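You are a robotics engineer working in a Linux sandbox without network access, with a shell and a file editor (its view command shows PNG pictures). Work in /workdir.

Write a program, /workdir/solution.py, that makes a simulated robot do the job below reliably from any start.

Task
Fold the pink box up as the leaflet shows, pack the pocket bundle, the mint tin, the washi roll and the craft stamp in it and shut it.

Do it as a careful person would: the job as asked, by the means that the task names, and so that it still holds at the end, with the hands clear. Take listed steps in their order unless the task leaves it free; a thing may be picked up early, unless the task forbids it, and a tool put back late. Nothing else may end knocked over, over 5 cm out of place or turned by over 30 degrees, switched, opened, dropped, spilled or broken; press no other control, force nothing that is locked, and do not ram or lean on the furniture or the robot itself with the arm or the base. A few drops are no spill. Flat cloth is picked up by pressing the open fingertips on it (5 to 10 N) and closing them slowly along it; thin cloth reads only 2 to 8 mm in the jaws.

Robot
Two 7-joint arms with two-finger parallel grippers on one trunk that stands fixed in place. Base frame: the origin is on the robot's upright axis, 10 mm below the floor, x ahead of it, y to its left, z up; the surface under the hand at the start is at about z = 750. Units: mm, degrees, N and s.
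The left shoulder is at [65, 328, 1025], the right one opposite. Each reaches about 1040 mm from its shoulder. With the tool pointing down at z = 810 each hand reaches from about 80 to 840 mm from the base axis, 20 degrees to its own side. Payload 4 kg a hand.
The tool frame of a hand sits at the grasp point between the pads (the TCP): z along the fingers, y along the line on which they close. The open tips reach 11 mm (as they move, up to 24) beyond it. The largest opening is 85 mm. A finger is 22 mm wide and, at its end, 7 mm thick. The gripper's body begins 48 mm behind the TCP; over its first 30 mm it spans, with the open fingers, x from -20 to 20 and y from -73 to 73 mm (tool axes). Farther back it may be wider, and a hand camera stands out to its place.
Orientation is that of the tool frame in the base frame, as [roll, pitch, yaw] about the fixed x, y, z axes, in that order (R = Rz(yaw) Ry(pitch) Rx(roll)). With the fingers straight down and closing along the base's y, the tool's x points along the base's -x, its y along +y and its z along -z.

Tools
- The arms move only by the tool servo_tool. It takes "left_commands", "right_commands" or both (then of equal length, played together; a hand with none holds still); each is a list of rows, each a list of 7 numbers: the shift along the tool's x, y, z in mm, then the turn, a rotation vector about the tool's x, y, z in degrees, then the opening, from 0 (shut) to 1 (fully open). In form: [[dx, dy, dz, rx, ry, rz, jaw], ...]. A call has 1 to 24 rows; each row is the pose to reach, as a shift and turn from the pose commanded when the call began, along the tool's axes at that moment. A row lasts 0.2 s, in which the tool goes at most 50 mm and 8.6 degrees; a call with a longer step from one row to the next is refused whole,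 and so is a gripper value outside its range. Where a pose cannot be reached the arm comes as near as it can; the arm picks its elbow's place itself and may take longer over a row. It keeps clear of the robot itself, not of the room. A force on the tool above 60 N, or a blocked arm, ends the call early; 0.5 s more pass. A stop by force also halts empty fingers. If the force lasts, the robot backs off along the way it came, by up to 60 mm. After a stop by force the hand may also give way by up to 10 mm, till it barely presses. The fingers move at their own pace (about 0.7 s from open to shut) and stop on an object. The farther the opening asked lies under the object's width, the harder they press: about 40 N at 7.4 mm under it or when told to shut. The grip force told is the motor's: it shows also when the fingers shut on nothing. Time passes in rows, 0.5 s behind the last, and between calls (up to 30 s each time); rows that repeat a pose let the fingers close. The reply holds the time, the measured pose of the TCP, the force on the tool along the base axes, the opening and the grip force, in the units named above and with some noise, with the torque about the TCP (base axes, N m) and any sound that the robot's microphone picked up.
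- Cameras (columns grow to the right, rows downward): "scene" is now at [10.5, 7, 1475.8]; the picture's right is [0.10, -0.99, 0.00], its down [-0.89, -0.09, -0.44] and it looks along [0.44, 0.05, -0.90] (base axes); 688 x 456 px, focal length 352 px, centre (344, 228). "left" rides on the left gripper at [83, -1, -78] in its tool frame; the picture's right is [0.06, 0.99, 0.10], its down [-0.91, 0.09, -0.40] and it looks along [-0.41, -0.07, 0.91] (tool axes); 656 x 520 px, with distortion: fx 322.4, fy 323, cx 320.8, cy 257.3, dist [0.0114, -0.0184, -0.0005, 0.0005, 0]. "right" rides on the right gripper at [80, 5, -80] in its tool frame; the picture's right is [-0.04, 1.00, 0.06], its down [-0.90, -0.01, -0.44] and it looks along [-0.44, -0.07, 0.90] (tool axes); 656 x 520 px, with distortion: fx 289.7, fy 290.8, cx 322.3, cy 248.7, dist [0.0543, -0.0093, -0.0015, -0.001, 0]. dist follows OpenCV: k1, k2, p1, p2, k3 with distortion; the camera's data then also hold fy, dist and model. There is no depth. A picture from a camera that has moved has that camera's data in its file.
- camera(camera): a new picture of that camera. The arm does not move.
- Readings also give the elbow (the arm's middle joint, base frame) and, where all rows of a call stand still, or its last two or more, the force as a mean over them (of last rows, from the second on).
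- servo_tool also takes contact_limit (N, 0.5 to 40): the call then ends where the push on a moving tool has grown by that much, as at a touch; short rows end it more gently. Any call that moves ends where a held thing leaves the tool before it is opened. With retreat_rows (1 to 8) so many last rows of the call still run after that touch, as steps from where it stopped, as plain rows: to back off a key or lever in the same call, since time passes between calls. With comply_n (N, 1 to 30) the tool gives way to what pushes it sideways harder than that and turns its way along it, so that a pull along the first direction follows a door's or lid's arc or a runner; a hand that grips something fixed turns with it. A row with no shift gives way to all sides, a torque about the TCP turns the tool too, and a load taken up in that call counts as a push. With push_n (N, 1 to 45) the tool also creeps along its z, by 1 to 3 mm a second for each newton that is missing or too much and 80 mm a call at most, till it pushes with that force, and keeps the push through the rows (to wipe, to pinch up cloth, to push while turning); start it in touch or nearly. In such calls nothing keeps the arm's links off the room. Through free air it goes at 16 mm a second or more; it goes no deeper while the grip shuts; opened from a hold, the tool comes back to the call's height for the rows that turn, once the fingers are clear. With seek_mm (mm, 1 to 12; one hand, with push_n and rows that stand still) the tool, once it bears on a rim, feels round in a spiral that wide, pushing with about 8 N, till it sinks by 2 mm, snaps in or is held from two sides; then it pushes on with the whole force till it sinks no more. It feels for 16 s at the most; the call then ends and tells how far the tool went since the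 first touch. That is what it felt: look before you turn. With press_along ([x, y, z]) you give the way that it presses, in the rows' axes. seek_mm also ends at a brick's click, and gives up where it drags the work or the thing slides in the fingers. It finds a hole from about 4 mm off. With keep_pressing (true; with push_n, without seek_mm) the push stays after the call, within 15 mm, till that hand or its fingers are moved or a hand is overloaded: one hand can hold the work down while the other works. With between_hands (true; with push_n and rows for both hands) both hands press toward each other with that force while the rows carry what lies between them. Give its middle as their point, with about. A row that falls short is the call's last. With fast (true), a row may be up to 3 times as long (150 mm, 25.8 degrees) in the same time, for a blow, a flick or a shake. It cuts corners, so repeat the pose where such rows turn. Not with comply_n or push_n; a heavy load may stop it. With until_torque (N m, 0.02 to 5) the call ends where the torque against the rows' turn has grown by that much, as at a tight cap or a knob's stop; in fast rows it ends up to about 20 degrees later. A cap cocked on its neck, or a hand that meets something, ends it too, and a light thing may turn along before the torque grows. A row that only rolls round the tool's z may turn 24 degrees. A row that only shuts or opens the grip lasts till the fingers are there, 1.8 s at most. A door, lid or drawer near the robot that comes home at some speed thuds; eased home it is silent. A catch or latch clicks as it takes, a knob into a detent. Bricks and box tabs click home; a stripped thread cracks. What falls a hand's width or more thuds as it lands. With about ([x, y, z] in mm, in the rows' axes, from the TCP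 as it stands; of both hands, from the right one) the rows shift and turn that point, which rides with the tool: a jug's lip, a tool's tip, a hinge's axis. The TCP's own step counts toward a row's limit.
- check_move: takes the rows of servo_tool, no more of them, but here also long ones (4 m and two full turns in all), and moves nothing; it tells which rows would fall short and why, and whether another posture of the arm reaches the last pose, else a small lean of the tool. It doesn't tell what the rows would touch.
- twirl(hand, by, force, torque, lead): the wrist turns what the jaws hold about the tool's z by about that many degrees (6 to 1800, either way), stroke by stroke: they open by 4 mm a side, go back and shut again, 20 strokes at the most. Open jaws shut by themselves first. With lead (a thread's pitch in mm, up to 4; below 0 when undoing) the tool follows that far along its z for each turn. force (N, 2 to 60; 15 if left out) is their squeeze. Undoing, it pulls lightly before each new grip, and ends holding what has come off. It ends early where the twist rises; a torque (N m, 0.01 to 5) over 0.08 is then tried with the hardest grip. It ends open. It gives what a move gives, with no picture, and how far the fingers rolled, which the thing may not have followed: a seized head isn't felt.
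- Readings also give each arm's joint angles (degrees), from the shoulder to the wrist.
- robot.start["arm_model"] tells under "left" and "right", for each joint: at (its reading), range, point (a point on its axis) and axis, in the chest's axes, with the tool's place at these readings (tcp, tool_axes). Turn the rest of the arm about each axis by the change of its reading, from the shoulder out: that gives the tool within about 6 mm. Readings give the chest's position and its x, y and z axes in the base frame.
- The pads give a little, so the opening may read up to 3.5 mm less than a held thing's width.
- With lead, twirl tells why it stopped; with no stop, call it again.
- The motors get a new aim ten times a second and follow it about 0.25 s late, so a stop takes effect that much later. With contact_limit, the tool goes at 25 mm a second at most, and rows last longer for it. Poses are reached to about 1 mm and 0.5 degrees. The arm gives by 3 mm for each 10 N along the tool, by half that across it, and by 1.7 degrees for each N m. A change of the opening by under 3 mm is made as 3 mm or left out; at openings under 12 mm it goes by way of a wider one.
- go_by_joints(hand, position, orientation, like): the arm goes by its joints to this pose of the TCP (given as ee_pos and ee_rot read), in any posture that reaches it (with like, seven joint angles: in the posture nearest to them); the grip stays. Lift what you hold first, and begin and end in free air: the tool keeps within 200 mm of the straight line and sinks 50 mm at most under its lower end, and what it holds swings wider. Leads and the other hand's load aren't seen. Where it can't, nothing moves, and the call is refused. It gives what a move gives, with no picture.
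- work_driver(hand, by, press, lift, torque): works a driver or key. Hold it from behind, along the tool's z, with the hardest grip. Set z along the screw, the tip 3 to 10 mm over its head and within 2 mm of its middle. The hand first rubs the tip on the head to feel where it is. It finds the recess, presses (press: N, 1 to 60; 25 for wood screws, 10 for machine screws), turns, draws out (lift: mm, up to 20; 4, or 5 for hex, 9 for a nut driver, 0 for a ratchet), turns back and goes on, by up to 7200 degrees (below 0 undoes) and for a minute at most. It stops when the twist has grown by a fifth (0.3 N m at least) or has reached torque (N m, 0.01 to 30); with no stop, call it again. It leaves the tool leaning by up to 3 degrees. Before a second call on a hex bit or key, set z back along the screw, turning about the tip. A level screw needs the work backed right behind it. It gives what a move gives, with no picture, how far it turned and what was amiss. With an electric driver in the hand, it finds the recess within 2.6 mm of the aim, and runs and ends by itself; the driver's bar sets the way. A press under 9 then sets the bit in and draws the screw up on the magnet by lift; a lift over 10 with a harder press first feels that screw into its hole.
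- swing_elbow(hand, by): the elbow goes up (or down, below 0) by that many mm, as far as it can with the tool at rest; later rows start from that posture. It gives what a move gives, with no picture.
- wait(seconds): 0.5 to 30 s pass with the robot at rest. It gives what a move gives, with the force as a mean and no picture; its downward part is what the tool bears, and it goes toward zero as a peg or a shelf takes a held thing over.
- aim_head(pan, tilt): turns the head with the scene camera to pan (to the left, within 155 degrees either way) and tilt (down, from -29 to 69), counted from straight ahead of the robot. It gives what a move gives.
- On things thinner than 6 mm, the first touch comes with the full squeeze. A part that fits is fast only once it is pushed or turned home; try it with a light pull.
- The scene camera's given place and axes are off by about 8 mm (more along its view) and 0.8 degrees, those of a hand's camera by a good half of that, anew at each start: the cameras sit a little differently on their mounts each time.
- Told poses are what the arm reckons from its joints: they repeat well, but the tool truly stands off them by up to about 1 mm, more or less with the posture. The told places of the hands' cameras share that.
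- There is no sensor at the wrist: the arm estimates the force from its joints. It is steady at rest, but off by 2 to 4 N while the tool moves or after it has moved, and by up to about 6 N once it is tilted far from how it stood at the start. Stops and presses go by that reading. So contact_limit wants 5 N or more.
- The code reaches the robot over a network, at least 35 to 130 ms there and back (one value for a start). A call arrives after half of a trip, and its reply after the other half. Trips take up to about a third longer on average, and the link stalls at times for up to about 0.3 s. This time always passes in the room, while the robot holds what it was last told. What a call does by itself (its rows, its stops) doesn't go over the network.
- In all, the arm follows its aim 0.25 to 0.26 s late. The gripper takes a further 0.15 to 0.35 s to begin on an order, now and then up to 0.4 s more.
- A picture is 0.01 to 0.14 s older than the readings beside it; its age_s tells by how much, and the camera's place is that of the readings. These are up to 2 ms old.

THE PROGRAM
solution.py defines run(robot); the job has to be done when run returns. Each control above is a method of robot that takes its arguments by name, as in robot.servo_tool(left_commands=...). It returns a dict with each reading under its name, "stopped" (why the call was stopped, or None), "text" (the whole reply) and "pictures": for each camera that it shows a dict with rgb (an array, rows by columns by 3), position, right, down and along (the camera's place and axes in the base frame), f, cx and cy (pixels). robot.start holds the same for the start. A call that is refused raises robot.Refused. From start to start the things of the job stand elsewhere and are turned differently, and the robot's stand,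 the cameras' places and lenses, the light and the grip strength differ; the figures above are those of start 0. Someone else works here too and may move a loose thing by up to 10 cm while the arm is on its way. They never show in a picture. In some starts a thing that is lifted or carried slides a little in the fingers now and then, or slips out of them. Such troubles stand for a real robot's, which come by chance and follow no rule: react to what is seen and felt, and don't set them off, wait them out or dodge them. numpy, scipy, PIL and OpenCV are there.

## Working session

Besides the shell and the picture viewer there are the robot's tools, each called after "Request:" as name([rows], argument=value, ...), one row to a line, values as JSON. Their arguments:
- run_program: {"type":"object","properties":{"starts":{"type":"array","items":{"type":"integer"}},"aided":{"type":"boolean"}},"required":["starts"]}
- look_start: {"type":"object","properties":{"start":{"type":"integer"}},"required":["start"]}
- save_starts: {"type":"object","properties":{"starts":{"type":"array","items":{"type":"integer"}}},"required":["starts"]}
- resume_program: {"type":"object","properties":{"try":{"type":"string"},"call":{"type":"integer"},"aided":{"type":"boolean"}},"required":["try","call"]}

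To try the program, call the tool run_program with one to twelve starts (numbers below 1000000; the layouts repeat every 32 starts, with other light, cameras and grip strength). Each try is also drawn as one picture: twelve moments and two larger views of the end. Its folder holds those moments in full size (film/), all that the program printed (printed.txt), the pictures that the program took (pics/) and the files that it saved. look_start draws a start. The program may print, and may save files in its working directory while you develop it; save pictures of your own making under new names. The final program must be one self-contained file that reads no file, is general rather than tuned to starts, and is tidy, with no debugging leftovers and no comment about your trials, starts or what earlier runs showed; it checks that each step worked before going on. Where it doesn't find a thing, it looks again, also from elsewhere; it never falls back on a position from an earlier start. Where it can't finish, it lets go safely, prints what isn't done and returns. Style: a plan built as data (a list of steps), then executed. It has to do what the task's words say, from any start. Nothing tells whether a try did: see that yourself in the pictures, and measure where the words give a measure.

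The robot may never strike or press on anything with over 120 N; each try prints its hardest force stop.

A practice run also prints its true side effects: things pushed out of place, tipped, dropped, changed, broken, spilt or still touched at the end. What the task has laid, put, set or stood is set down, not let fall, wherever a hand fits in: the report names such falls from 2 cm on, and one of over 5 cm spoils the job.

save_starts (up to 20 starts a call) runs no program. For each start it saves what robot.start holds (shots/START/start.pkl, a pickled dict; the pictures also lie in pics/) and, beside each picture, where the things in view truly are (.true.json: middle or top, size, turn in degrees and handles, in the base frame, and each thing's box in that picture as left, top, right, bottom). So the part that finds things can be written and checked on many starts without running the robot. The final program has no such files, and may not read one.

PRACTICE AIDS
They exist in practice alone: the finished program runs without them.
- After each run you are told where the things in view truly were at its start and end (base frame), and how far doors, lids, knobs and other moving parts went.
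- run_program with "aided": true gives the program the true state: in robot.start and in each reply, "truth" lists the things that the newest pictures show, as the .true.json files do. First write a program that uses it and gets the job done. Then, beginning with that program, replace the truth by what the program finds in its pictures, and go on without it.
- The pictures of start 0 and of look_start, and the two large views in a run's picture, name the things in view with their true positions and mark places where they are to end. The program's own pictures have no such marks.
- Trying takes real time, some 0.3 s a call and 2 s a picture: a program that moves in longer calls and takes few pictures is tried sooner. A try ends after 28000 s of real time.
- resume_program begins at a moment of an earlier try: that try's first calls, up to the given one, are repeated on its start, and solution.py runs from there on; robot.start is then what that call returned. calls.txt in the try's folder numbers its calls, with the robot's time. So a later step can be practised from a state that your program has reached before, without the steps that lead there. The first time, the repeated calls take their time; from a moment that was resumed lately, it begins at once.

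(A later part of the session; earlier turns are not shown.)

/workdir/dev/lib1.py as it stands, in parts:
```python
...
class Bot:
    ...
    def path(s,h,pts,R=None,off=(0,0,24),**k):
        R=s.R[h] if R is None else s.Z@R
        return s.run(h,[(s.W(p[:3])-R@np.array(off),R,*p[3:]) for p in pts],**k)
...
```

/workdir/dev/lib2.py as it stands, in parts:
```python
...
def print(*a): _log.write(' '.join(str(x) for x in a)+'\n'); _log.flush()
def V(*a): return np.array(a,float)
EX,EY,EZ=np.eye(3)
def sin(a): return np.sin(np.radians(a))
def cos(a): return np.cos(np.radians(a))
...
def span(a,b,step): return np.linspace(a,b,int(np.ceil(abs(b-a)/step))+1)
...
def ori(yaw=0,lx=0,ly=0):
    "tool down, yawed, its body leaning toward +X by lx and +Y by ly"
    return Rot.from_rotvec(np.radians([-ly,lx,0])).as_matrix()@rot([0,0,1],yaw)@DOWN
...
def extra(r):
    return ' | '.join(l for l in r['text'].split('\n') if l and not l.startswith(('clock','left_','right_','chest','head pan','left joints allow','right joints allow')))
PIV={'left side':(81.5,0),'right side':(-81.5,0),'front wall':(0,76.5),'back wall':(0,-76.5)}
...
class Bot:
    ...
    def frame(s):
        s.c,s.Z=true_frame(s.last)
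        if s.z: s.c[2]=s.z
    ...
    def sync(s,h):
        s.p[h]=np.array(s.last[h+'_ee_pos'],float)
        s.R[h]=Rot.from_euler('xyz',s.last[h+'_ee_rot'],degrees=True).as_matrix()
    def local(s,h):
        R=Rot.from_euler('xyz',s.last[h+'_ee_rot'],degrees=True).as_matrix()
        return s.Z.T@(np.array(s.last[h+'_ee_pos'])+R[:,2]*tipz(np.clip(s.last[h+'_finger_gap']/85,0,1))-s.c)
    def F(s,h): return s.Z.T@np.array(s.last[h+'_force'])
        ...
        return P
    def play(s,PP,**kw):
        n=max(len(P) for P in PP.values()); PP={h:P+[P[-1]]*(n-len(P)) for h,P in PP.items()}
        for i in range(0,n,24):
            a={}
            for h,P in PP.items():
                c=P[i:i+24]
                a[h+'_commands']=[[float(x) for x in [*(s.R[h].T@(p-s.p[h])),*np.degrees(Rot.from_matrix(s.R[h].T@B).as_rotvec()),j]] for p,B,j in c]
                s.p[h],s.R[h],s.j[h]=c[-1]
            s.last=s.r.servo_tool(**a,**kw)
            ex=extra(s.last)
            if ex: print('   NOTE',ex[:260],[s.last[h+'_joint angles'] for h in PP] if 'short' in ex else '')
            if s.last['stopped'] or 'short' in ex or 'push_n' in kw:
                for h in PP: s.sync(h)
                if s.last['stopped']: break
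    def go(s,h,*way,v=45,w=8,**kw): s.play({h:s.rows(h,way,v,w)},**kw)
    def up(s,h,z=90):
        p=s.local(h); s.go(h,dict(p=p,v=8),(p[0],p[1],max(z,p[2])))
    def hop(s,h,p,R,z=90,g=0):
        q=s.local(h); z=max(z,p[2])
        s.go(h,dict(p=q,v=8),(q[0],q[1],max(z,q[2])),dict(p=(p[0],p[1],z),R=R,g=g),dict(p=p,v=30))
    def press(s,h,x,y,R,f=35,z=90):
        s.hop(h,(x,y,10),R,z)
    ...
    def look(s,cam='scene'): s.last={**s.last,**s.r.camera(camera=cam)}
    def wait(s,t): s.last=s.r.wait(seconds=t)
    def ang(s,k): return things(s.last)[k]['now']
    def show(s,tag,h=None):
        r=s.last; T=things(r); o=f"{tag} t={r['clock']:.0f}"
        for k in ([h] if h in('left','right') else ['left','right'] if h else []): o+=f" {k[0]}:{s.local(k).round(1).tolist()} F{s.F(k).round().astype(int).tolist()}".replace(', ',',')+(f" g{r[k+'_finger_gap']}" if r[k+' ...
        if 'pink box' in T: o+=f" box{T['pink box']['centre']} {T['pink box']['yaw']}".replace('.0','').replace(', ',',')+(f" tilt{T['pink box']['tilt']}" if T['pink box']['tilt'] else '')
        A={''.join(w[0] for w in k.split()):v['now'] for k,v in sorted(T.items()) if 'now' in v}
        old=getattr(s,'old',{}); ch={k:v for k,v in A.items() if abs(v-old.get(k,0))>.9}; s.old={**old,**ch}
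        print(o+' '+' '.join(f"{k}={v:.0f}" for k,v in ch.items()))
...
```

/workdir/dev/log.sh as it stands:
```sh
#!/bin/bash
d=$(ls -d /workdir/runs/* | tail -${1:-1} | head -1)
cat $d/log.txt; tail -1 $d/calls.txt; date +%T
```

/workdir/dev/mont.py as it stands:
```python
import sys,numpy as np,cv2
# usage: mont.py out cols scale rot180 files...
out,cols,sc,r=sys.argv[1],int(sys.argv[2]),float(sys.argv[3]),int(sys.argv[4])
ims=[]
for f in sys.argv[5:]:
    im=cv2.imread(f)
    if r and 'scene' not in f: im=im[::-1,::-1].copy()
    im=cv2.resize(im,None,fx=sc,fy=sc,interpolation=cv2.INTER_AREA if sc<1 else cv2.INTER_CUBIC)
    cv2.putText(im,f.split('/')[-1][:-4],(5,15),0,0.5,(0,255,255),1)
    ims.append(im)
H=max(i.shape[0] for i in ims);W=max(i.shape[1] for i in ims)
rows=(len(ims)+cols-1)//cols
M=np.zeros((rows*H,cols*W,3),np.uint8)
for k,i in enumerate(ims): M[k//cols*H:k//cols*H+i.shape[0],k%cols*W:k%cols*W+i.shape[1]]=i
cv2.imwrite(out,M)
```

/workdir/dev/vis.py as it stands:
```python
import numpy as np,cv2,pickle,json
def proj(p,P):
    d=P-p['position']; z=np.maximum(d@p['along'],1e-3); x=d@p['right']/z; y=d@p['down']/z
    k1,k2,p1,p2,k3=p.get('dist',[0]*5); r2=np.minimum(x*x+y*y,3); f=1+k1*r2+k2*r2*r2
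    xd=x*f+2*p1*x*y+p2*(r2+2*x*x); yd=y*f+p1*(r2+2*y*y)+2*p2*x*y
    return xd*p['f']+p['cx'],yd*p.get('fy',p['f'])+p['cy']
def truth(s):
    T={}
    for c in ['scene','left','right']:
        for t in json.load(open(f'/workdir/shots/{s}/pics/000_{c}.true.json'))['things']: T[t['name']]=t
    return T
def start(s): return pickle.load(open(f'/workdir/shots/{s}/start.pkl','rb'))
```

```bash
cd /workdir && dev/log.sh
```

```text
press t=279 r:[2.2,-46.8,3.0] F[3,-2,36] box[443,-172,737] 177 lbe=87 lfe=89 ls=82 rbe=86 rfe=94 rs=85
edge t=285 l:[12.8,190.4,0.2] F[0,14,5] box[443,-173,737] 177 
stroke1 t=287 l:[12.4,188.5,13.7] F[2,14,1] box[443,-173,737] 177 fw=2 iw=5 wt=5
stroke1 t=288 l:[12.5,183.3,25.6] F[1,15,5] box[443,-173,737] 177 fw=-0 iw=15 wt=15
stroke1 t=290 l:[12.6,171.9,38.9] F[2,13,11] box[443,-174,737] 177 iw=39 wt=13
stroke1 t=291 l:[12.5,168.6,39.6] F[3,10,9] box[443,-174,737] 177 iw=45 wt=12
rest t=294 box[443,-174,737] 177 iw=19 wt=1
e t=295 l:[12.9,188.2,0.7] F[0,6,2] box[443,-174,737] 177 
a9 t=296 l:[11.9,181.5,14.3] F[1,2,-1] box[443,-174,737] 177 fw=4 iw=25 wt=4
a18 t=297 l:[12.6,174.2,26.4] F[0,1,-1] box[443,-174,737] 177 fw=8 iw=28 wt=6
a30 t=299 l:[12.2,161.8,40.2] F[0,3,0] box[443,-174,737] 177 fw=13 iw=36 wt=10
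a45 t=300 l:[12.0,147.7,57.5] F[0,4,-1] box[443,-174,737] 177 fw=27
a60 t=301 l:[12.1,130.1,70.7] F[-1,2,0] box[443,-174,737] 177 fw=40 iw=39 wt=12
a75 t=302 l:[12.2,109.2,80.7] F[0,2,2] box[443,-174,737] 177 fw=56 iw=38
a90 t=303 l:[12.1,87.6,85.4] F[1,3,2] box[443,-174,737] 177 fw=73 iw=35 wt=10
top105.0 t=305 l:[11.2,76.2,88.4] F[1,2,0] box[443,-173,737] 177 fw=84 iw=30 wt=8
top120.0 t=306 l:[11.5,66.5,84.3] F[0,2,1] box[443,-173,737] 177 fw=90 lfe=91
top135.0 t=307 l:[11.4,59.3,78.0] F[-1,2,3] box[443,-173,737] 177 iw=40 lfe=92 wt=13
top150.0 t=308 l:[11.3,53.4,69.7] F[0,3,3] box[443,-173,737] 177 iw=47 lfe=96 rfe=101 wt=21
top165.0 t=309 l:[11.6,49.5,60.0] F[1,4,4] box[443,-173,737] 177 iw=51 wt=33
top180.0 t=311 l:[11.5,47.9,55.0] F[-2,5,13] box[443,-173,737] 177 iw=50 lfe=98 rfe=105 wt=44
rest t=318 box[443,-173,737] 177 fw=52 iw=27 lfe=89 ls=83 rfe=94 wt=24
100 317.9 s camera
02:10:52
```

```bash
cd /workdir && cat dev/lib2.py > solution.py; cat >> solution.py <<'E'
def run(robot):
    b=Bot(robot,735.8); h='left'
    b.look('left'); b.show('0')
    def P(y,z,g,f=(0,0,0)): return dict(p=V(0,y+g/2,z),g=g,f=f)
    b.hop(h,P(125,84,42)['p'],ori(),115,g=42)
    b.go(h,P(85,90,42),v=6); b.show('in',h)
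    for a in span(90,180,15)[1:]:
        b.go(h,P(np.interp(a,[90,180],[76.5,72])+38*cos(a)+1.5*sin(a)+7,55+38*sin(a)-1.5*cos(a),42,3*(EZ*cos(a)-EY*sin(a))),v=5); b.show(f'top{a}',h)
    for y,z,g in ((40,49,42),(39,43,42),(43.5,36,36),(50,29,29),(58,24,21),(64.5,21,14)):
        b.go(h,dict(P(y,z,g,-4*EZ),n=4)); b.show(f'g{g}',h)
    b.go(h,dict(P(73.4,20,0),n=6)); b.show('shut',h)
    b.wait(2); b.show('shut',h)
    b.go(h,dict(g=25,n=6)); b.show('open',h)
    b.up(h,110)
    b.show('rest')
    b.look('left');b.look()
E
```

```text
(no output)
```

Request:
resume_program(try="023_start3", call=100, aided=true)

```text
start 3: the program ran to its end; ended at 351 s after 21 calls; force stops 0; side effects: swap box is still touched; picture: runs/024_start3/film.png
truly, at the start (base frame, mm): pink box middle [444.0, -170.0, 737.0], turned 177.0 degrees; pocket bundle middle [429.0, 64.0, 745.0], turned -117.0 degrees; pink box inside top [444.0, -172.0, 739.0], turned 177.0 degrees; mint tin middle [495.0, 166.0, 745.0], turned 39.0 degrees; washi roll middle [515.0, 58.0, 745.0], turned 25.0 degrees; craft stamp middle [398.0, 171.0, 746.0], turned 159.0 degrees; pink box back wall middle [439.0, -272.0, 737.0], turned to -0.0 degrees (shut 90.0, open 0.0); pink box left back ear middle [545.0, -276.0, 737.0], turned to 0.0 degrees (shut 90.0, open 0.0); pink box left side middle [550.0, -176.0, 737.0], turned to -0.0 degrees (shut 90.0, open 0.0); pink box lid middle [434.0, -368.0, 737.0], turned to 0.0 degrees (shut 90.0, open 0.0); pink box left lid wing middle [530.0, -375.0, 737.0], turned to 0.0 degrees (shut 90.0, open 0.0); pink box right back ear middle [333.0, -266.0, 737.0], turned to 0.0 degrees (shut 90.0, open 0.0); pink box right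 side middle [338.0, -165.0, 737.0], turned to -0.0 degrees (shut 90.0, open 0.0); pink box right lid wing middle [338.0, -366.0, 737.0], turned to 0.0 degrees (shut 90.0, open 0.0); pink box front wall middle [449.0, -69.0, 737.0], turned to -0.0 degrees (shut 90.0, open 0.0); pink box left front ear middle [554.0, -73.0, 737.0], turned to -0.0 degrees (shut 90.0, open 0.0)
truly, at the end (base frame, mm): pink box middle [444.0, -165.0, 737.0], turned 177.0 degrees; pocket bundle middle [429.0, 64.0, 745.0], turned -117.0 degrees; pink box inside top [444.0, -166.0, 739.0], turned 177.0 degrees; mint tin middle [495.0, 166.0, 745.0], turned 39.0 degrees; washi roll middle [515.0, 58.0, 745.0], turned 25.0 degrees; craft stamp middle [398.0, 171.0, 746.0], turned 159.0 degrees; pink box back wall middle [439.0, -266.0, 737.0], turned to 0.0 degrees (shut 90.0, open 0.0); pink box left back ear middle [495.0, -242.0, 763.0], turned to 86.7 degrees (shut 90.0, open 0.0); pink box right back ear middle [385.0, -237.0, 763.0], turned to 85.7 degrees (shut 90.0, open 0.0); pink box inner wall middle [448.0, -79.0, 793.0], turned to 69.7 degrees (shut 90.0, open 0.0); pink box wall top middle [449.0, -58.0, 780.0], turned to 32.2 degrees (shut 90.0, open 0.0); pink box left side middle [526.0, -169.0, 762.0], turned to 87.8 degrees (shut 90.0, open 0.0); pink box right side middle [362.0, -161.0, 762.0], turned to 87.9 degrees (shut 90.0, open 0.0); pink box front wall middle [449.0, -73.0, 757.0], turned to 52.3 degrees (shut 90.0, open 0.0); pink box right front ear middle [395.0, -88.0, 763.0], turned to 89.0 degrees (shut 90.0, open 0.0); pink box left front ear middle [501.0, -94.0, 763.0], turned to 88.8 degrees (shut 90.0, open 0.0)
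truly, parts that move: pink box back wall turns from 90 (shut) to 0 (open) degrees: -0 at the start, -0 to 0.3 on the way, 0 at the end; pink box left back ear turns from 90 (shut) to 0 (open) degrees: 0 at the start, 0 to 87 on the way, 86.7 at the end; pink box left side turns from 90 (shut) to 0 (open) degrees: -0 at the start, -0 to 87.9 on the way, 87.8 at the end; pink box lid turns from 90 (shut) to 0 (open) degrees: 0 at the start, 0 to 0 on the way, -0 at the end; pink box left lid wing turns from 90 (shut) to 0 (open) degrees: 0 at the start, 0 to 0 on the way, 0 at the end; pink box right back ear turns from 90 (shut) to 0 (open) degrees: 0 at the start, 0 to 85.9 on the way, 85.7 at the end; pink box right side turns from 90 (shut) to 0 (open) degrees: -0 at the start, -0 to 87.9 on the way, 87.9 at the end; pink box right lid wing turns from 90 (shut) to 0 (open) degrees: 0 at the start, 0 to 0 on the way, 0 at the end
```

```bash
cd /workdir && dev/log.sh
```

```text
0 t=318 box[443,-173,737] 177 fw=52 iw=27 lbe=87 lfe=89 ls=83 rbe=86 rfe=94 rs=85 wt=24
in t=324 l:[0.5,105.3,90.4] F[-1,0,0] g42.5 box[443,-173,737] 177 fw=66 wt=26
top105.0 t=325 l:[-0.2,92.7,92.8] F[0,1,1] g42.5 box[443,-173,737] 177 fw=72 iw=28
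top120.0 t=326 l:[-0.8,83.2,88.6] F[1,0,2] g42.5 box[443,-173,737] 177 fw=75 iw=31 wt=29
top135.0 t=327 l:[-0.0,75.2,82.3] F[0,2,1] g42.5 box[443,-173,737] 177 fw=78 iw=35 wt=33
top150.0 t=329 l:[-0.3,68.4,74.2] F[0,1,2] g42.5 box[443,-173,737] 177 fw=79 iw=40 wt=38
top165.0 t=330 l:[-0.2,64.1,65.6] F[1,0,3] g42.5 box[443,-173,737] 177 fw=80 iw=45 wt=43
top180.0 t=331 l:[-0.3,62.7,55.2] F[1,0,3] g42.5 box[443,-173,737] 177 iw=51 wt=50
g42 t=332 l:[-0.3,60.9,51.6] F[0,0,10] g43.2 box[443,-173,737] 177 fw=82 iw=53 lfe=92 wt=52
g42 t=335 l:[0.0,61.4,41.7] F[1,0,4] g41.5 box[443,-173,737] 177 fw=91 iw=61 lfe=95 ls=85 rfe=95 wt=53
g36 t=336 l:[-0.0,62.0,36.1] F[1,0,5] g36.7 box[443,-173,737] 177 iw=70 rfe=94 wt=54
   NOTE stopped in row 4 (left hand): the held thing left the tool; the commanded pose is now the measured one 
g29 t=338 l:[-0.4,64.2,28.9] F[2,1,2] g29.2 box[443,-173,737] 177 fw=89 iw=86 lfe=91 ls=86 rfe=91 rs=86
   NOTE stopped in row 4 (left hand): the held thing left the tool; the commanded pose is now the measured one 
g21 t=340 l:[-0.1,68.6,21.7] F[2,1,0] g21.8 box[443,-173,737] 177 iw=105 lfe=90 ls=87 rfe=90 rs=87
   NOTE stopped in row 4 (left hand): the held thing left the tool; the commanded pose is now the measured one 
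g14 t=342 l:[-1.2,72.8,18.1] F[0,1,1] g15.3 box[443,-171,737] 177 iw=119 wt=50
shut t=345 l:[0.3,73.6,19.9] F[-1,1,-2] g9.2 box[444,-173,738] 177 tilt1 fw=91 iw=121 wt=58
shut t=348 l:[0.5,73.6,20.0] F[-1,1,-2] g9.2 box[444,-173,738] 177 tilt1 rs=88
open t=350 l:[0.2,73.4,21.7] F[0,0,0] g25.2 box[444,-168,737] 177 fw=88 iw=107 ls=88 wt=47
rest t=351 box[444,-165,737] 177 fw=52 iw=70 wt=32
121 351.2 s camera
02:13:43
```

```bash
cd /workdir && sed -n '108,121p' runs/024_start3/calls.txt; cat dev/lib2.py > solution.py; cat >> solution.py <<'E'
def run(robot):
    b=Bot(robot,735.8); h='left'
    b.show('0',h)
    p=b.local(h)
    for i in range(8):
        b.go(h,dict(p=p-EZ*3.5*(i+1),g=0),v=2); b.show('down',h)
        if b.F(h)[2]>40 or b.ang('wall top')>87: break
    b.go(h,dict(p=b.local(h)))
    b.go(h,dict(g=20,n=6)); b.show('open',h)
    b.up(h,110)
    b.show('rest')
    b.up('right',110)
    b.look('left');b.look()
E
```

```text
108 329.8 s servo_tool
109 331.0 s servo_tool
110 332.4 s servo_tool
111 334.7 s servo_tool
112 336.1 s servo_tool
113 337.9 s servo_tool
114 340.4 s servo_tool
115 342.3 s servo_tool
116 344.9 s servo_tool
117 347.5 s wait
118 349.7 s servo_tool
119 351.0 s servo_tool
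120 351.1 s camera
121 351.2 s camera
```

Request:
resume_program(try="024_start3", call=117, aided=true)

```text
start 3: the program ran to its end; ended at 362 s after 14 calls; force stops 0; side effects: none; picture: runs/025_start3/film.png
truly, at the start (base frame, mm): pink box middle [444.0, -170.0, 737.0], turned 177.0 degrees; pocket bundle middle [429.0, 64.0, 745.0], turned -117.0 degrees; pink box inside top [444.0, -172.0, 739.0], turned 177.0 degrees; mint tin middle [495.0, 166.0, 745.0], turned 39.0 degrees; washi roll middle [515.0, 58.0, 745.0], turned 25.0 degrees; craft stamp middle [398.0, 171.0, 746.0], turned 159.0 degrees; pink box back wall middle [439.0, -272.0, 737.0], turned to -0.0 degrees (shut 90.0, open 0.0); pink box left back ear middle [545.0, -276.0, 737.0], turned to 0.0 degrees (shut 90.0, open 0.0); pink box left side middle [550.0, -176.0, 737.0], turned to -0.0 degrees (shut 90.0, open 0.0); pink box lid middle [434.0, -368.0, 737.0], turned to 0.0 degrees (shut 90.0, open 0.0); pink box left lid wing middle [530.0, -375.0, 737.0], turned to 0.0 degrees (shut 90.0, open 0.0); pink box right back ear middle [333.0, -266.0, 737.0], turned to 0.0 degrees (shut 90.0, open 0.0); pink box right side middle [338.0, -165.0, 737.0], turned to -0.0 degrees (shut 90.0, open 0.0); pink box right lid wing middle [338.0, -366.0, 737.0], turned to 0.0 degrees (shut 90.0, open 0.0); pink box front wall middle [449.0, -69.0, 737.0], turned to -0.0 degrees (shut 90.0, open 0.0); pink box left front ear middle [554.0, -73.0, 737.0], turned to -0.0 degrees (shut 90.0, open 0.0)
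truly, at the end (base frame, mm): pink box middle [444.0, -165.0, 737.0], turned 177.0 degrees; pocket bundle middle [429.0, 64.0, 745.0], turned -117.0 degrees; pink box inside top [444.0, -166.0, 739.0], turned 177.0 degrees; mint tin middle [495.0, 166.0, 745.0], turned 39.0 degrees; washi roll middle [515.0, 58.0, 745.0], turned 25.0 degrees; craft stamp middle [398.0, 171.0, 746.0], turned 159.0 degrees; pink box inner wall middle [448.0, -80.0, 792.0], turned to 70.0 degrees (shut 90.0, open 0.0); pink box wall top middle [449.0, -58.0, 780.0], turned to 34.3 degrees (shut 90.0, open 0.0); pink box front wall middle [448.0, -73.0, 757.0], turned to 52.3 degrees (shut 90.0, open 0.0); pink box right front ear middle [394.0, -89.0, 763.0], turned to 88.8 degrees (shut 90.0, open 0.0); pink box left front ear middle [501.0, -93.0, 763.0], turned to 88.7 degrees (shut 90.0, open 0.0); pink box left back ear middle [496.0, -242.0, 763.0], turned to 86.7 degrees (shut 90.0, open 0.0); pink box right back ear middle [386.0, -237.0, 763.0], turned to 85.6 degrees (shut 90.0, open 0.0); pink box back wall middle [440.0, -266.0, 737.0], turned to -0.0 degrees (shut 90.0, open 0.0); pink box right side middle [362.0, -161.0, 762.0], turned to 88.0 degrees (shut 90.0, open 0.0); pink box left side middle [527.0, -168.0, 762.0], turned to 87.9 degrees (shut 90.0, open 0.0)
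truly, parts that move: pink box back wall turns from 90 (shut) to 0 (open) degrees: -0 at the start, -0 to 0.3 on the way, -0 at the end; pink box left back ear turns from 90 (shut) to 0 (open) degrees: 0 at the start, 0 to 86.9 on the way, 86.7 at the end; pink box left side turns from 90 (shut) to 0 (open) degrees: -0 at the start, -0 to 88 on the way, 87.9 at the end; pink box lid turns from 90 (shut) to 0 (open) degrees: 0 at the start, 0 to 0 on the way, 0 at the end; pink box left lid wing turns from 90 (shut) to 0 (open) degrees: 0 at the start, 0 to 0 on the way, 0 at the end; pink box right back ear turns from 90 (shut) to 0 (open) degrees: 0 at the start, 0 to 85.9 on the way, 85.6 at the end; pink box right side turns from 90 (shut) to 0 (open) degrees: -0 at the start, -0 to 88 on the way, 88 at the end; pink box right lid wing turns from 90 (shut) to 0 (open) degrees: 0 at the start, 0 to 0 on the way, 0 at the end
```

```bash
cd /workdir && dev/log.sh
```

```text
0 t=348 l:[-0.5,73.4,20.0] F[-1,1,-2] g9.2 box[444,-173,738] 177 tilt1 fw=90 iw=121 lbe=87 lfe=90 ls=88 rbe=86 rfe=90 rs=88 wt=58
down t=349 l:[-0.3,73.4,17.8] F[0,1,2] g9.2 box[444,-173,737] 177 
down t=350 l:[-0.3,73.3,17.8] F[-1,4,10] g9.2 box[444,-174,737] 177 iw=120 wt=60
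down t=351 l:[-0.3,73.2,17.8] F[-3,5,13] g9.2 box[444,-174,737] 177 
down t=352 l:[-0.3,73.2,17.7] F[-5,7,21] g9.2 box[444,-174,737] 177 
down t=353 l:[-0.3,73.2,17.7] F[-5,7,25] g9.2 box[444,-174,737] 177 
down t=354 l:[-0.3,73.1,17.7] F[-7,9,32] g9.2 box[444,-174,737] 177 
down t=355 l:[-0.3,73.0,17.7] F[-9,11,37] g9.2 box[444,-174,737] 177 iw=119 wt=61
down t=356 l:[0.1,72.9,16.6] F[-10,12,40] g9.2 box[444,-174,737] 177 
open t=359 l:[-0.6,73.6,15.6] F[0,2,-1] g20.7 box[444,-168,737] 177 fw=89 iw=110 wt=52
rest t=361 box[444,-165,737] 177 fw=52 iw=70 lfe=89 rfe=89 wt=34
131 362.3 s camera
02:15:28
```

```bash
cd /workdir && python3 - <<'E'
import sys; sys.path.insert(0,'dev')
from vis import *
import collections
D=collections.defaultdict(list)
for s in range(32):
    T={k.replace('pink box ',''):v for k,v in truth(s).items()}
    b=T['pink box']; a=np.radians(b['yaw']-180)
    ax=[v['axis'] for k,v in T.items() if k in('front wall',)]
    if ax: a=(np.arctan2(ax[0][1],ax[0][0])+np.angle(np.exp(1j*a)))/2
    Z=np.array([[np.cos(a),np.sin(a)],[-np.sin(a),np.cos(a)]])
    for k,v in T.items():
        if 'pivot' in v: D[k].append([*(Z@(np.array(v['pivot'])-b['centre'])[:2]),*(Z@(np.array(v['centre'])-b['centre'])[:2])])
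    if 'inner wall' in T and 'wall top' in T: D['d'].append(Z@(np.array(T['inner wall']['pivot'])-T['wall top']['pivot'])[:2])
for k,v in D.items(): print(k,len(v),np.mean(v,0).round(2),(np.std(v,0)/len(v)**.5).round(2))
E
python3 dev/mont.py v/a.png 2 1.3 0 runs/025_start3/pics/*.png
```

```text
right side 30 [-8.156e+01 -5.000e-02 -1.062e+02  5.000e-02] [0.08 0.09 0.06 0.09]
back wall 31 [  -0.17  -76.67   -0.18 -101.37] [0.08 0.08 0.09 0.08]
front wall 32 [2.0000e-02 7.6510e+01 5.0000e-02 1.0132e+02] [0.08 0.07 0.08 0.08]
right back ear 23 [-106.77  -73.16 -105.93 -100.74] [0.07 0.11 0.08 0.12]
right front ear 26 [-106.79   73.36 -105.95  102.55] [0.08 0.09 0.11 0.11]
wall top 30 [8.0000e-02 1.2560e+02 1.3000e-01 1.2909e+02] [0.09 0.09 0.09 0.06]
left side 32 [ 81.42  -0.19 106.2   -0.17] [0.08 0.07 0.07 0.08]
inner wall 25 [ 2.0000e-02  1.3234e+02 -4.0000e-02  1.5658e+02] [0.1  0.09 0.08 0.09]
left back ear 29 [ 106.62  -73.27  105.78 -100.96] [0.08 0.07 0.1  0.08]
left front ear 27 [106.8   73.14 106.03 102.38] [0.08 0.1  0.1  0.09]
d 25 [0.04 6.76] [0.09 0.09]
lid 11 [-8.0000e-02 -1.2571e+02 -1.6000e-01 -1.9727e+02] [0.14 0.14 0.17 0.16]
left lid wing 6 [  76.77 -197.59   95.67 -200.63] [0.2  0.12 0.23 0.18]
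right lid wing 7 [ -77.42 -197.48  -96.13 -200.32] [0.2  0.2  0.18 0.19]
```

View /workdir/v/a.png

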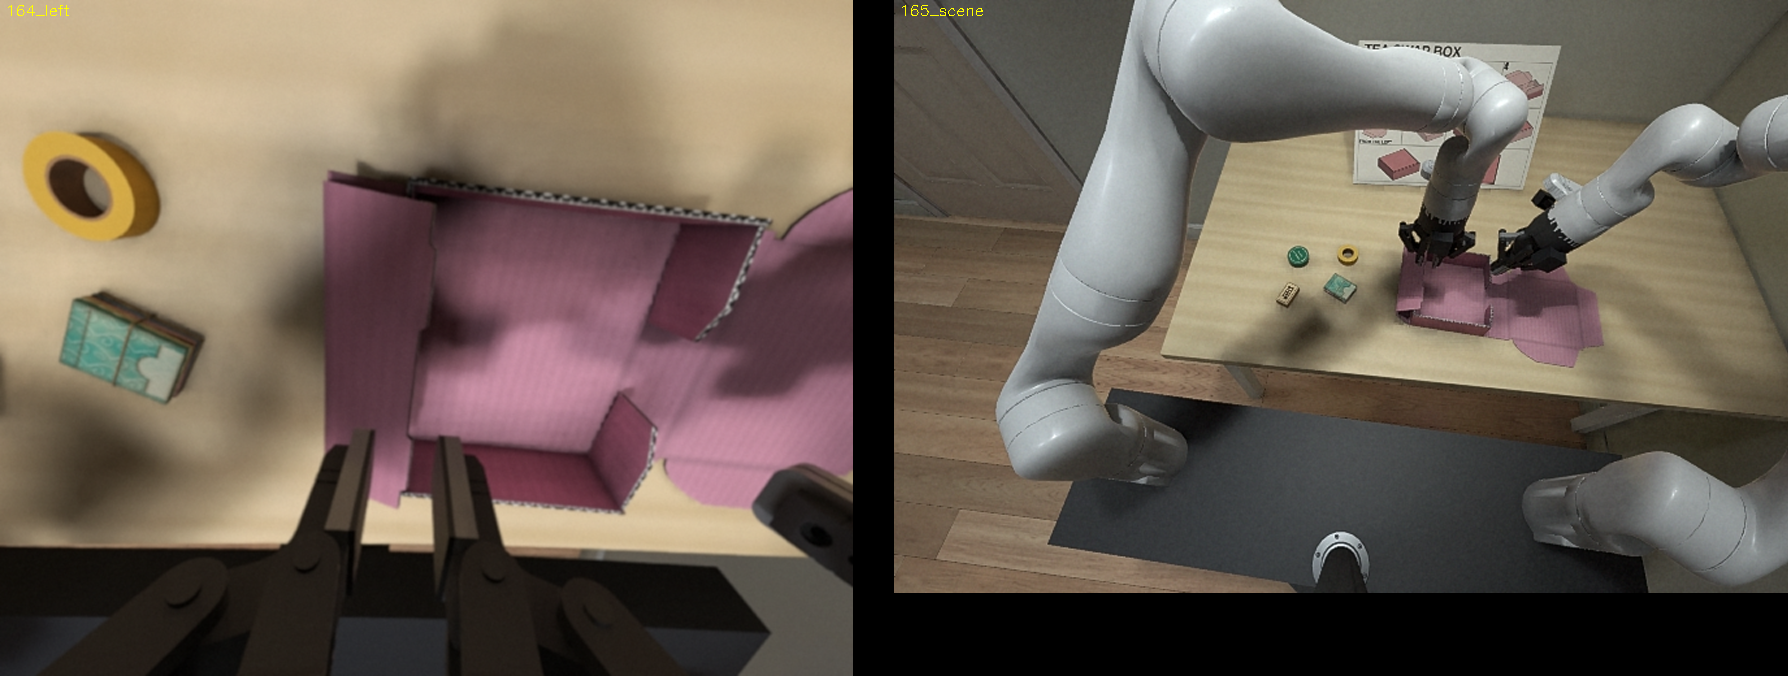

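```bash
cd /workdir && cat dev/lib2.py > solution.py; cat >> solution.py <<'E'
def run(robot):
    b=Bot(robot,735.8); h='left'
    b.show('0',h)
    b.go(h,dict(p=(25,73,25),R=ori(0,-48,0)),w=5); b.show('tilt',h); b.frame()
    b.go(h,dict(p=(25,73,25),g=10.3,n=5)); b.show('g',h); b.frame()
    for i in range(12):
        b.go(h,dict(p=(25,73,25-3*(i+1))),v=2); b.show('down',h)
        if b.F(h)[2]>15: break
    b.look()
    b.go(h,dict(p=b.local(h)))
    b.go(h,dict(g=20,n=6)); b.show('open',h)
    b.up(h,110)
    b.show('rest')
    b.up('right',110)
    b.look('left');b.look()
E
```

```text
(no output)
```

Request:
resume_program(try="024_start3", call=115, aided=true)

```text
start 3: the program ran to its end; ended at 359 s after 13 calls; force stops 0; side effects: none; picture: runs/026_start3/film.png
truly, at the start (base frame, mm): pink box middle [444.0, -170.0, 737.0], turned 177.0 degrees; pocket bundle middle [429.0, 64.0, 745.0], turned -117.0 degrees; pink box inside top [444.0, -172.0, 739.0], turned 177.0 degrees; mint tin middle [495.0, 166.0, 745.0], turned 39.0 degrees; washi roll middle [515.0, 58.0, 745.0], turned 25.0 degrees; craft stamp middle [398.0, 171.0, 746.0], turned 159.0 degrees; pink box back wall middle [439.0, -272.0, 737.0], turned to -0.0 degrees (shut 90.0, open 0.0); pink box left back ear middle [545.0, -276.0, 737.0], turned to 0.0 degrees (shut 90.0, open 0.0); pink box left side middle [550.0, -176.0, 737.0], turned to -0.0 degrees (shut 90.0, open 0.0); pink box lid middle [434.0, -368.0, 737.0], turned to 0.0 degrees (shut 90.0, open 0.0); pink box left lid wing middle [530.0, -375.0, 737.0], turned to 0.0 degrees (shut 90.0, open 0.0); pink box right back ear middle [333.0, -266.0, 737.0], turned to 0.0 degrees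 (shut 90.0, open 0.0); pink box right side middle [338.0, -165.0, 737.0], turned to -0.0 degrees (shut 90.0, open 0.0); pink box right lid wing middle [338.0, -366.0, 737.0], turned to 0.0 degrees (shut 90.0, open 0.0); pink box front wall middle [449.0, -69.0, 737.0], turned to -0.0 degrees (shut 90.0, open 0.0); pink box left front ear middle [554.0, -73.0, 737.0], turned to -0.0 degrees (shut 90.0, open 0.0)
truly, at the end (base frame, mm): pink box middle [477.0, -171.0, 737.0], turned 169.0 degrees; pocket bundle middle [429.0, 64.0, 745.0], turned -117.0 degrees; pink box inside top [477.0, -173.0, 739.0], turned 169.0 degrees; mint tin middle [495.0, 166.0, 745.0], turned 39.0 degrees; washi roll middle [515.0, 58.0, 745.0], turned 25.0 degrees; pink box inner wall middle [493.0, -88.0, 793.0], turned to 70.8 degrees (shut 90.0, open 0.0); pink box wall top middle [497.0, -66.0, 780.0], turned to 32.9 degrees (shut 90.0, open 0.0); pink box front wall middle [494.0, -81.0, 757.0], turned to 52.3 degrees (shut 90.0, open 0.0); pink box right front ear middle [439.0, -89.0, 763.0], turned to 89.0 degrees (shut 90.0, open 0.0); pink box right back ear middle [407.0, -241.0, 763.0], turned to 72.2 degrees (shut 90.0, open 0.0); pink box left front ear middle [543.0, -109.0, 763.0], turned to 88.9 degrees (shut 90.0, open 0.0); pink box left back ear middle [517.0, -255.0, 763.0], turned to 86.7 degrees (shut 90.0, open 0.0); pink box right side middle [396.0, -156.0, 762.0], turned to 87.6 degrees (shut 90.0, open 0.0); pink box back wall middle [458.0, -271.0, 737.0], turned to -0.0 degrees (shut 90.0, open 0.0); pink box left side middle [558.0, -187.0, 762.0], turned to 87.8 degrees (shut 90.0, open 0.0); pink box lid middle [440.0, -365.0, 737.0], turned to 0.0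 degrees (shut 90.0, open 0.0)
truly, parts that move: pink box back wall turns from 90 (shut) to 0 (open) degrees: -0 at the start, -0 to 0.2 on the way, -0 at the end; pink box left back ear turns from 90 (shut) to 0 (open) degrees: 0 at the start, 0 to 86.9 on the way, 86.7 at the end; pink box left side turns from 90 (shut) to 0 (open) degrees: -0 at the start, -0 to 87.9 on the way, 87.8 at the end; pink box lid turns from 90 (shut) to 0 (open) degrees: 0 at the start, 0 to 0 on the way, 0 at the end; pink box left lid wing turns from 90 (shut) to 0 (open) degrees: 0 at the start, 0 to 0 on the way, 0 at the end; pink box right back ear turns from 90 (shut) to 0 (open) degrees: 0 at the start, 0 to 85.9 on the way, 72.2 at the end; pink box right side turns from 90 (shut) to 0 (open) degrees: -0 at the start, -0 to 87.8 on the way, 87.6 at the end; pink box right lid wing turns from 90 (shut) to 0 (open) degrees: 0 at the start, 0 to 0 on the way, 0 at the end
```

```bash
cd /workdir && dev/log.sh
```

```text
0 t=342 l:[-0.8,70.7,18.2] F[0,1,1] g15.3 box[443,-171,737] 177 fw=90 iw=119 lbe=87 lfe=90 ls=88 rbe=86 rfe=90 rs=88 wt=50
tilt t=346 l:[24.5,72.8,25.7] F[2,0,0] g15.6 box[457,-169,737] 175 iw=121 wt=48
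g t=347 l:[25.0,72.9,25.2] F[0,0,0] g12.2 box[471,-170,738] 173 rbe=76 wt=54
down t=350 l:[22.2,69.9,24.2] F[-6,1,4] g13.6 box[478,-175,737] 169 wt=58
down t=351 l:[22.7,69.9,24.1] F[-7,2,9] g13.6 box[479,-175,737] 169 wt=59
down t=352 l:[22.7,69.8,24.0] F[-8,2,15] g13.6 box[479,-175,737] 169 
down t=353 l:[22.9,69.8,23.9] F[-10,3,19] g13.9 box[479,-175,737] 169 iw=120 wt=60
open t=356 l:[22.9,68.8,24.7] F[1,-1,1] g20.4 box[477,-176,737] 168 iw=118 wt=52
rest t=357 box[477,-171,737] 169 fw=52 iw=71 rbe=72 wt=33
128 358.9 s camera
02:17:36
```

```bash
cd /workdir && python3 - <<'E'
s=open('dev/lib2.py').read()
s=s.replace("""                for h in PP: s.sync(h)
""","""                for h in (('left','right') if s.last['stopped'] else PP): s.sync(h)
""")
open('dev/lib2.py','w').write(s)
E
cat dev/lib2.py > solution.py; cat >> solution.py <<'E'
def run(robot):
    b=Bot(robot,735.8); h='left'
    b.show('0','both')
    b.go('right',dict(p=b.local('right'),f=-25*EZ),v=5)
    b.go(h,dict(p=(25,73,25),R=ori(0,-48,0)),w=5); b.show('tilt',h); b.frame()
    b.go(h,dict(p=(25,73,25),g=10,n=5)); b.show('g',h); b.frame()
    for i in range(12):
        b.go(h,dict(p=(25,73,25-3*(i+1))),v=2); b.show('down',h)
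        if b.F(h)[2]>15: break
    b.look(); b.look('left')
    b.go(h,dict(p=b.local(h)))
    if b.ang('wall top')<80:
        b.go(h,dict(g=16,n=6)); b.show('open',h)
        b.go(h,dict(p=(25,73,12),R=ori(0,0,0)),w=5)
        b.go(h,dict(p=(25,73,12),g=10,n=5)); b.show('g',h); b.frame()
        b.hop('right',(-45,72,65),ori(-90,-20,-15),75); b.frame()
        for i in range(12):
            b.go('right',dict(p=(-45,72,65-3*(i+1))),v=2); b.show('down','right')
            if b.F('right')[2]>20: break
        b.up('right',70); b.hop('right',(-45,-60,110),ori())
    b.go(h,dict(g=20,n=6)); b.show('open',h)
    b.up(h,110)
    b.show('rest')
    b.up('right',110)
    b.look('left');b.look()
E
```

```text
(no output)
```

Request:
resume_program(try="024_start3", call=115, aided=true)

```text
start 3: the program ran to its end; ended at 387 s after 31 calls; force stops 0; side effects: swap box front is still touched; swap box inner is still touched; picture: runs/027_start3/film.png
truly, at the start (base frame, mm): pink box middle [444.0, -170.0, 737.0], turned 177.0 degrees; pocket bundle middle [429.0, 64.0, 745.0], turned -117.0 degrees; pink box inside top [444.0, -172.0, 739.0], turned 177.0 degrees; mint tin middle [495.0, 166.0, 745.0], turned 39.0 degrees; washi roll middle [515.0, 58.0, 745.0], turned 25.0 degrees; craft stamp middle [398.0, 171.0, 746.0], turned 159.0 degrees; pink box back wall middle [439.0, -272.0, 737.0], turned to -0.0 degrees (shut 90.0, open 0.0); pink box left back ear middle [545.0, -276.0, 737.0], turned to 0.0 degrees (shut 90.0, open 0.0); pink box left side middle [550.0, -176.0, 737.0], turned to -0.0 degrees (shut 90.0, open 0.0); pink box lid middle [434.0, -368.0, 737.0], turned to 0.0 degrees (shut 90.0, open 0.0); pink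 box left lid wing middle [530.0, -375.0, 737.0], turned to 0.0 degrees (shut 90.0, open 0.0); pink box right back ear middle [333.0, -266.0, 737.0], turned to 0.0 degrees (shut 90.0, open 0.0); pink box right side middle [338.0, -165.0, 737.0], turned to -0.0 degrees (shut 90.0, open 0.0); pink box right lid wing middle [338.0, -366.0, 737.0], turned to 0.0 degrees (shut 90.0, open 0.0); pink box front wall middle [449.0, -69.0, 737.0], turned to -0.0 degrees (shut 90.0, open 0.0); pink box left front ear middle [554.0, -73.0, 737.0], turned to -0.0 degrees (shut 90.0, open 0.0)
truly, at the end (base frame, mm): pink box middle [445.0, -162.0, 816.0], turned 177.0 degrees; pocket bundle middle [429.0, 64.0, 745.0], turned -117.0 degrees; pink box inside top [445.0, -164.0, 817.0], turned 177.0 degrees; mint tin middle [495.0, 166.0, 745.0], turned 39.0 degrees; washi roll middle [515.0, 58.0, 745.0], turned 25.0 degrees; craft stamp middle [398.0, 171.0, 746.0], turned 159.0 degrees; pink box front wall middle [449.0, -95.0, 861.0], turned to 88.9 degrees (shut 90.0, open 0.0); pink box inner wall middle [448.0, -108.0, 862.0], turned to 108.1 degrees (shut 90.0, open 0.0); pink box wall top middle [448.0, -104.0, 885.0], turned to 55.4 degrees (shut 90.0, open 0.0); pink box left front ear middle [501.0, -101.0, 861.0], turned to 89.5 degrees (shut 90.0, open 0.0); pink box right back ear middle [386.0, -238.0, 820.0], turned to 85.7 degrees (shut 90.0, open 0.0); pink box right side middle [363.0, -165.0, 840.0], turned to 88.4 degrees (shut 90.0, open 0.0); pink box left side middle [527.0, -173.0, 840.0], turned to 88.3 degrees (shut 90.0, open 0.0); pink box back wall middle [440.0, -259.0, 789.0], turned to 0.7 degrees (shut 90.0, open 0.0); pink box left back ear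 middle [496.0, -244.0, 820.0], turned to 86.7 degrees (shut 90.0, open 0.0); pink box lid middle [436.0, -352.0, 765.0], turned to 0.8 degrees (shut 90.0, open 0.0)
truly, parts that move: pink box back wall turns from 90 (shut) to 0 (open) degrees: -0 at the start, -0.5 to 2.1 on the way, 0.7 at the end; pink box left back ear turns from 90 (shut) to 0 (open) degrees: 0 at the start, 0 to 86.9 on the way, 86.7 at the end; pink box left side turns from 90 (shut) to 0 (open) degrees: -0 at the start, -0 to 88.4 on the way, 88.3 at the end; pink box lid turns from 90 (shut) to 0 (open) degrees: 0 at the start, 0 to 0.8 on the way, 0.8 at the end; pink box left lid wing turns from 90 (shut) to 0 (open) degrees: 0 at the start, 0 to 0 on the way, 0 at the end; pink box right back ear turns from 90 (shut) to 0 (open) degrees: 0 at the start, 0 to 85.8 on the way, 85.7 at the end; pink box right side turns from 90 (shut) to 0 (open) degrees: -0 at the start, -0 to 88.4 on the way, 88.4 at the end; pink box right lid wing turns from 90 (shut) to 0 (open) degrees: 0 at the start, 0 to 0 on the way, 0 at the end
```

```bash
cd /workdir && dev/log.sh
```

```text
0 t=342 l:[-0.8,70.7,18.2] F[0,1,1] g15.3 r:[2.2,-49.2,4.3] F[1,-1,4] box[443,-171,737] 177 fw=90 iw=119 lbe=87 lfe=90 ls=88 rbe=86 rs=88 wt=50
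tilt t=347 l:[24.0,70.8,26.1] F[-1,-3,1] g15.0 box[443,-171,737] 177 iw=121 wt=48
g t=349 l:[23.9,72.5,25.9] F[0,-3,1] g11.6 box[443,-171,737] 177 wt=54
down t=350 l:[24.0,72.7,25.7] F[-2,-2,5] g11.2 box[443,-171,737] 177 wt=55
   NOTE the left forearm leant on something, up to 13 N | stopped in row 2 (left hand): the held thing left the tool; the commanded pose is now the measured one 
down t=352 l:[27.8,75.3,25.1] F[2,0,-1] g10.9 box[445,-168,738] 177 tilt1 iw=120 wt=57
   NOTE the left forearm leant on something, up to 21 N 
down t=353 l:[27.5,75.5,19.7] F[2,3,6] g10.9 box[445,-169,737] 177 
   NOTE the left forearm leant on something, up to 16 N 
down t=354 l:[27.1,75.2,16.7] F[2,3,6] g10.9 box[445,-169,737] 177 
   NOTE the left forearm leant on something, up to 12 N 
down t=355 l:[26.8,75.2,15.4] F[1,5,10] g10.9 box[445,-169,737] 177 wt=58
down t=356 l:[26.5,75.1,14.3] F[1,6,12] g10.9 box[445,-169,737] 177 iw=115 wt=63
down t=357 l:[26.4,74.9,13.2] F[4,5,20] g11.2 box[444,-169,737] 176 iw=108 wt=70
   NOTE stops so far: 1 | stopped in row 1 (left hand): the arm was blocked (arm near the robot's body); the commanded pose is now the measured one 
   NOTE stops so far: 1 
open t=360 l:[26.6,74.7,14.1] F[2,1,3] g16.3 box[445,-169,737] 176 iw=111 wt=63
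   NOTE stops so far: 1 
   NOTE stops so far: 1 
g t=365 l:[25.2,74.2,11.5] F[1,3,-1] g10.9 box[446,-169,740] 177 tilt2 bw=2 iw=120 wt=58
   NOTE stops so far: 1 
   NOTE stops so far: 1 
down t=370 r:[-40.8,64.5,65.0] F[3,-17,9] box[445,-163,737] 176 bw=-0 wt=60
   NOTE stops so far: 1 
down t=371 r:[-43.1,67.7,61.3] F[-3,-13,7] box[448,-165,739] 176 tilt1 iw=119
   NOTE stops so far: 1 
down t=372 r:[-43.9,67.8,58.9] F[-4,-12,7] box[448,-165,739] 176 tilt1 
   NOTE stops so far: 1 
down t=373 r:[-44.5,68.7,56.2] F[-5,-12,9] box[448,-165,738] 176 
   NOTE stops so far: 1 
down t=374 r:[-44.4,68.8,55.0] F[-5,-11,12] box[449,-165,738] 176 
   NOTE stops so far: 1 
down t=375 r:[-43.9,69.2,54.4] F[-5,-12,18] box[449,-165,737] 177 iw=116 wt=62
   NOTE stops so far: 1 
down t=376 r:[-44.1,69.0,53.5] F[-6,-12,23] box[449,-165,737] 177 iw=109 wt=70
   NOTE stops so far: 1 
   NOTE stops so far: 1 
   NOTE stops so far: 1 
open t=384 l:[22.7,66.1,11.4] F[0,1,0] g20.4 box[446,-167,739] 177 tilt1 fw=89 iw=108 wt=57
   NOTE stops so far: 1 
rest t=386 box[446,-162,817] 177 tilt16 wt=55
   NOTE stops so far: 1 
146 386.9 s camera
02:19:55
```

```bash
cd /workdir && sed -n '88,93p' runs/023_start3/calls.txt; python3 - <<'E'
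s=open('dev/lib2.py').read()
a=s.index("    def play(s"); b=s.index("    def go(s")
s=s[:a]+'''    def play(s,PP,**kw):
        n=max(len(P) for P in PP.values()); PP={h:P+[P[-1]]*(n-len(P)) for h,P in PP.items()}
        i=0
        while i<n:
            a={}
            for h,P in PP.items():
                c=P[i:i+24]
                a[h+'_commands']=[[float(x) for x in [*(s.R[h].T@(p-s.p[h])),*np.degrees(Rot.from_matrix(s.R[h].T@B).as_rotvec()),j]] for p,B,j in c]
                s.p[h],s.R[h],s.j[h]=c[-1]
            s.last=s.r.servo_tool(**a,**kw)
            ex=extra(s.last); st=s.last['stopped']
            if ex: print('   NOTE',ex[:200].replace('the commanded pose is now the measured one',''),[s.last[h+'_joint angles'] for h in PP] if 'short' in ex else '')
            if st and 'held thing left' in ex:
                for h in ('left','right'):
                    PP.setdefault(h,[(s.p[h],s.R[h],s.j[h])]*n); s.sync(h)
                i+=int(ex.split('in row ')[1].split()[0])-1; continue
            if st or 'short' in ex or 'push_n' in kw:
                for h in (('left','right') if st else PP): s.sync(h)
                if st: break
            i+=24
'''+s[b:]
s=s.replace("('clock',","('clock','stops so far',")
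open('dev/lib2.py','w').write(s)
E
cat dev/lib2.py > solution.py; cat >> solution.py <<'E'
def run(robot):
    b=Bot(robot,735.8); h='left'
    b.show('0','both')
    def P(y,z,f=(0,0,0)): return dict(p=V(0,y+11,z),R=ori(-90),f=f)
    for x in [(70,72,(0,-5,-2)),(65,63,(0,-7,-6)),(62,57,(0,-5,-14)),(61,52,(0,-4,-25)),(61,52,(0,-4,-32))]:
        b.go(h,P(*x),v=3); b.show(f'c',h)
    b.wait(5); b.show(f'c',h)
    b.go(h,P(62,57),P(66,70),P(75,90),v=6); b.show('rest'); b.frame()
    def P(y,z,g,f=(0,0,0)): return dict(p=V(0,y+g/2,z),g=g,f=f)
    b.hop(h,P(90,88,56)['p'],ori(),105,g=56)
    for y,z in ((70,80),(52,68),(43,55)):
        b.go(h,P(y,z,56,-3*EZ),v=5); b.show(f'top',h)
    for y,z,g in ((40,44,56),(39,43,42),(43.5,36,36),(50,29,29),(58,24,21),(64,18,14.5),(68,15,10.2)):
        b.go(h,dict(P(y,z,g,-3*EZ),n=4)); b.show(f'g{g}',h)
    b.go(h,dict(P(73.2,14,0),n=6)); b.show('shut',h)
    b.go(h,dict(g=20,n=6)); b.show('open',h)
    b.up(h,110)
    b.show('rest')
    b.up('right',110)
    b.look('left');b.look()
E
```

```text
88 301.0 s servo_tool
89 302.2 s servo_tool
90 303.4 s servo_tool
91 304.6 s servo_tool
92 305.8 s servo_tool
93 307.0 s servo_tool
```

Request:
resume_program(try="023_start3", call=90, aided=true)

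```text
start 3: the program ran to its end; ended at 349 s after 24 calls; force stops 0; side effects: none; picture: runs/028_start3/film.png
truly, at the start (base frame, mm): pink box middle [444.0, -170.0, 737.0], turned 177.0 degrees; pocket bundle middle [429.0, 64.0, 745.0], turned -117.0 degrees; pink box inside top [444.0, -172.0, 739.0], turned 177.0 degrees; mint tin middle [495.0, 166.0, 745.0], turned 39.0 degrees; washi roll middle [515.0, 58.0, 745.0], turned 25.0 degrees; craft stamp middle [398.0, 171.0, 746.0], turned 159.0 degrees; pink box back wall middle [439.0, -272.0, 737.0], turned to -0.0 degrees (shut 90.0, open 0.0); pink box left back ear middle [545.0, -276.0, 737.0], turned to 0.0 degrees (shut 90.0, open 0.0); pink box left side middle [550.0, -176.0, 737.0], turned to -0.0 degrees (shut 90.0, open 0.0); pink box lid middle [434.0, -368.0, 737.0], turned to 0.0 degrees (shut 90.0, open 0.0); pink box left lid wing middle [530.0, -375.0, 737.0], turned to 0.0 degrees (shut 90.0, open 0.0); pink box right back ear middle [333.0, -266.0, 737.0], turned to 0.0 degrees (shut 90.0, open 0.0); pink box right side middle [338.0, -165.0, 737.0], turned to -0.0 degrees (shut 90.0, open 0.0); pink box right lid wing middle [338.0, -366.0, 737.0], turned to 0.0 degrees (shut 90.0, open 0.0); pink box front wall middle [449.0, -69.0, 737.0], turned to -0.0 degrees (shut 90.0, open 0.0); pink box left front ear middle [554.0, -73.0, 737.0], turned to -0.0 degrees (shut 90.0, open 0.0)
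truly, at the end (base frame, mm): pink box middle [443.0, -174.0, 737.0], turned 177.0 degrees; pocket bundle middle [429.0, 64.0, 745.0], turned -117.0 degrees; pink box inside top [443.0, -175.0, 739.0], turned 177.0 degrees; mint tin middle [495.0, 166.0, 745.0], turned 39.0 degrees; washi roll middle [515.0, 58.0, 745.0], turned 25.0 degrees; craft stamp middle [398.0, 171.0, 746.0], turned 159.0 degrees; pink box inner wall middle [448.0, -76.0, 795.0], turned to 23.4 degrees (shut 90.0, open 0.0); pink box wall top middle [449.0, -61.0, 773.0], turned to 62.2 degrees (shut 90.0, open 0.0); pink box front wall middle [448.0, -79.0, 753.0], turned to 40.9 degrees (shut 90.0, open 0.0); pink box left front ear middle [500.0, -103.0, 763.0], turned to 88.9 degrees (shut 90.0, open 0.0); pink box right front ear middle [394.0, -100.0, 762.0], turned to 93.6 degrees (shut 90.0, open 0.0); pink box left back ear middle [494.0, -251.0, 763.0], turned to 86.9 degrees (shut 90.0, open 0.0); pink box right back ear middle [385.0, -246.0, 762.0], turned to 85.9 degrees (shut 90.0, open 0.0); pink box back wall middle [438.0, -275.0, 737.0], turned to -0.0 degrees (shut 90.0, open 0.0); pink box left side middle [525.0, -178.0, 762.0], turned to 88.1 degrees (shut 90.0, open 0.0); pink box right side middle [362.0, -170.0, 762.0], turned to 89.8 degrees (shut 90.0, open 0.0)
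truly, parts that move: pink box back wall turns from 90 (shut) to 0 (open) degrees: -0 at the start, -0 to -0 on the way, -0 at the end; pink box left back ear turns from 90 (shut) to 0 (open) degrees: 0 at the start, 0 to 87 on the way, 86.9 at the end; pink box left side turns from 90 (shut) to 0 (open) degrees: -0 at the start, -0 to 89.8 on the way, 88.1 at the end; pink box lid turns from 90 (shut) to 0 (open) degrees: 0 at the start, 0 to 0 on the way, -0 at the end; pink box left lid wing turns from 90 (shut) to 0 (open) degrees: 0 at the start, 0 to 0 on the way, 0 at the end; pink box right back ear turns from 90 (shut) to 0 (open) degrees: 0 at the start, 0 to 85.9 on the way, 85.9 at the end; pink box right side turns from 90 (shut) to 0 (open) degrees: -0 at the start, -0 to 90.5 on the way, 89.8 at the end; pink box right lid wing turns from 90 (shut) to 0 (open) degrees: 0 at the start, 0 to 0 on the way, 0 at the end
```

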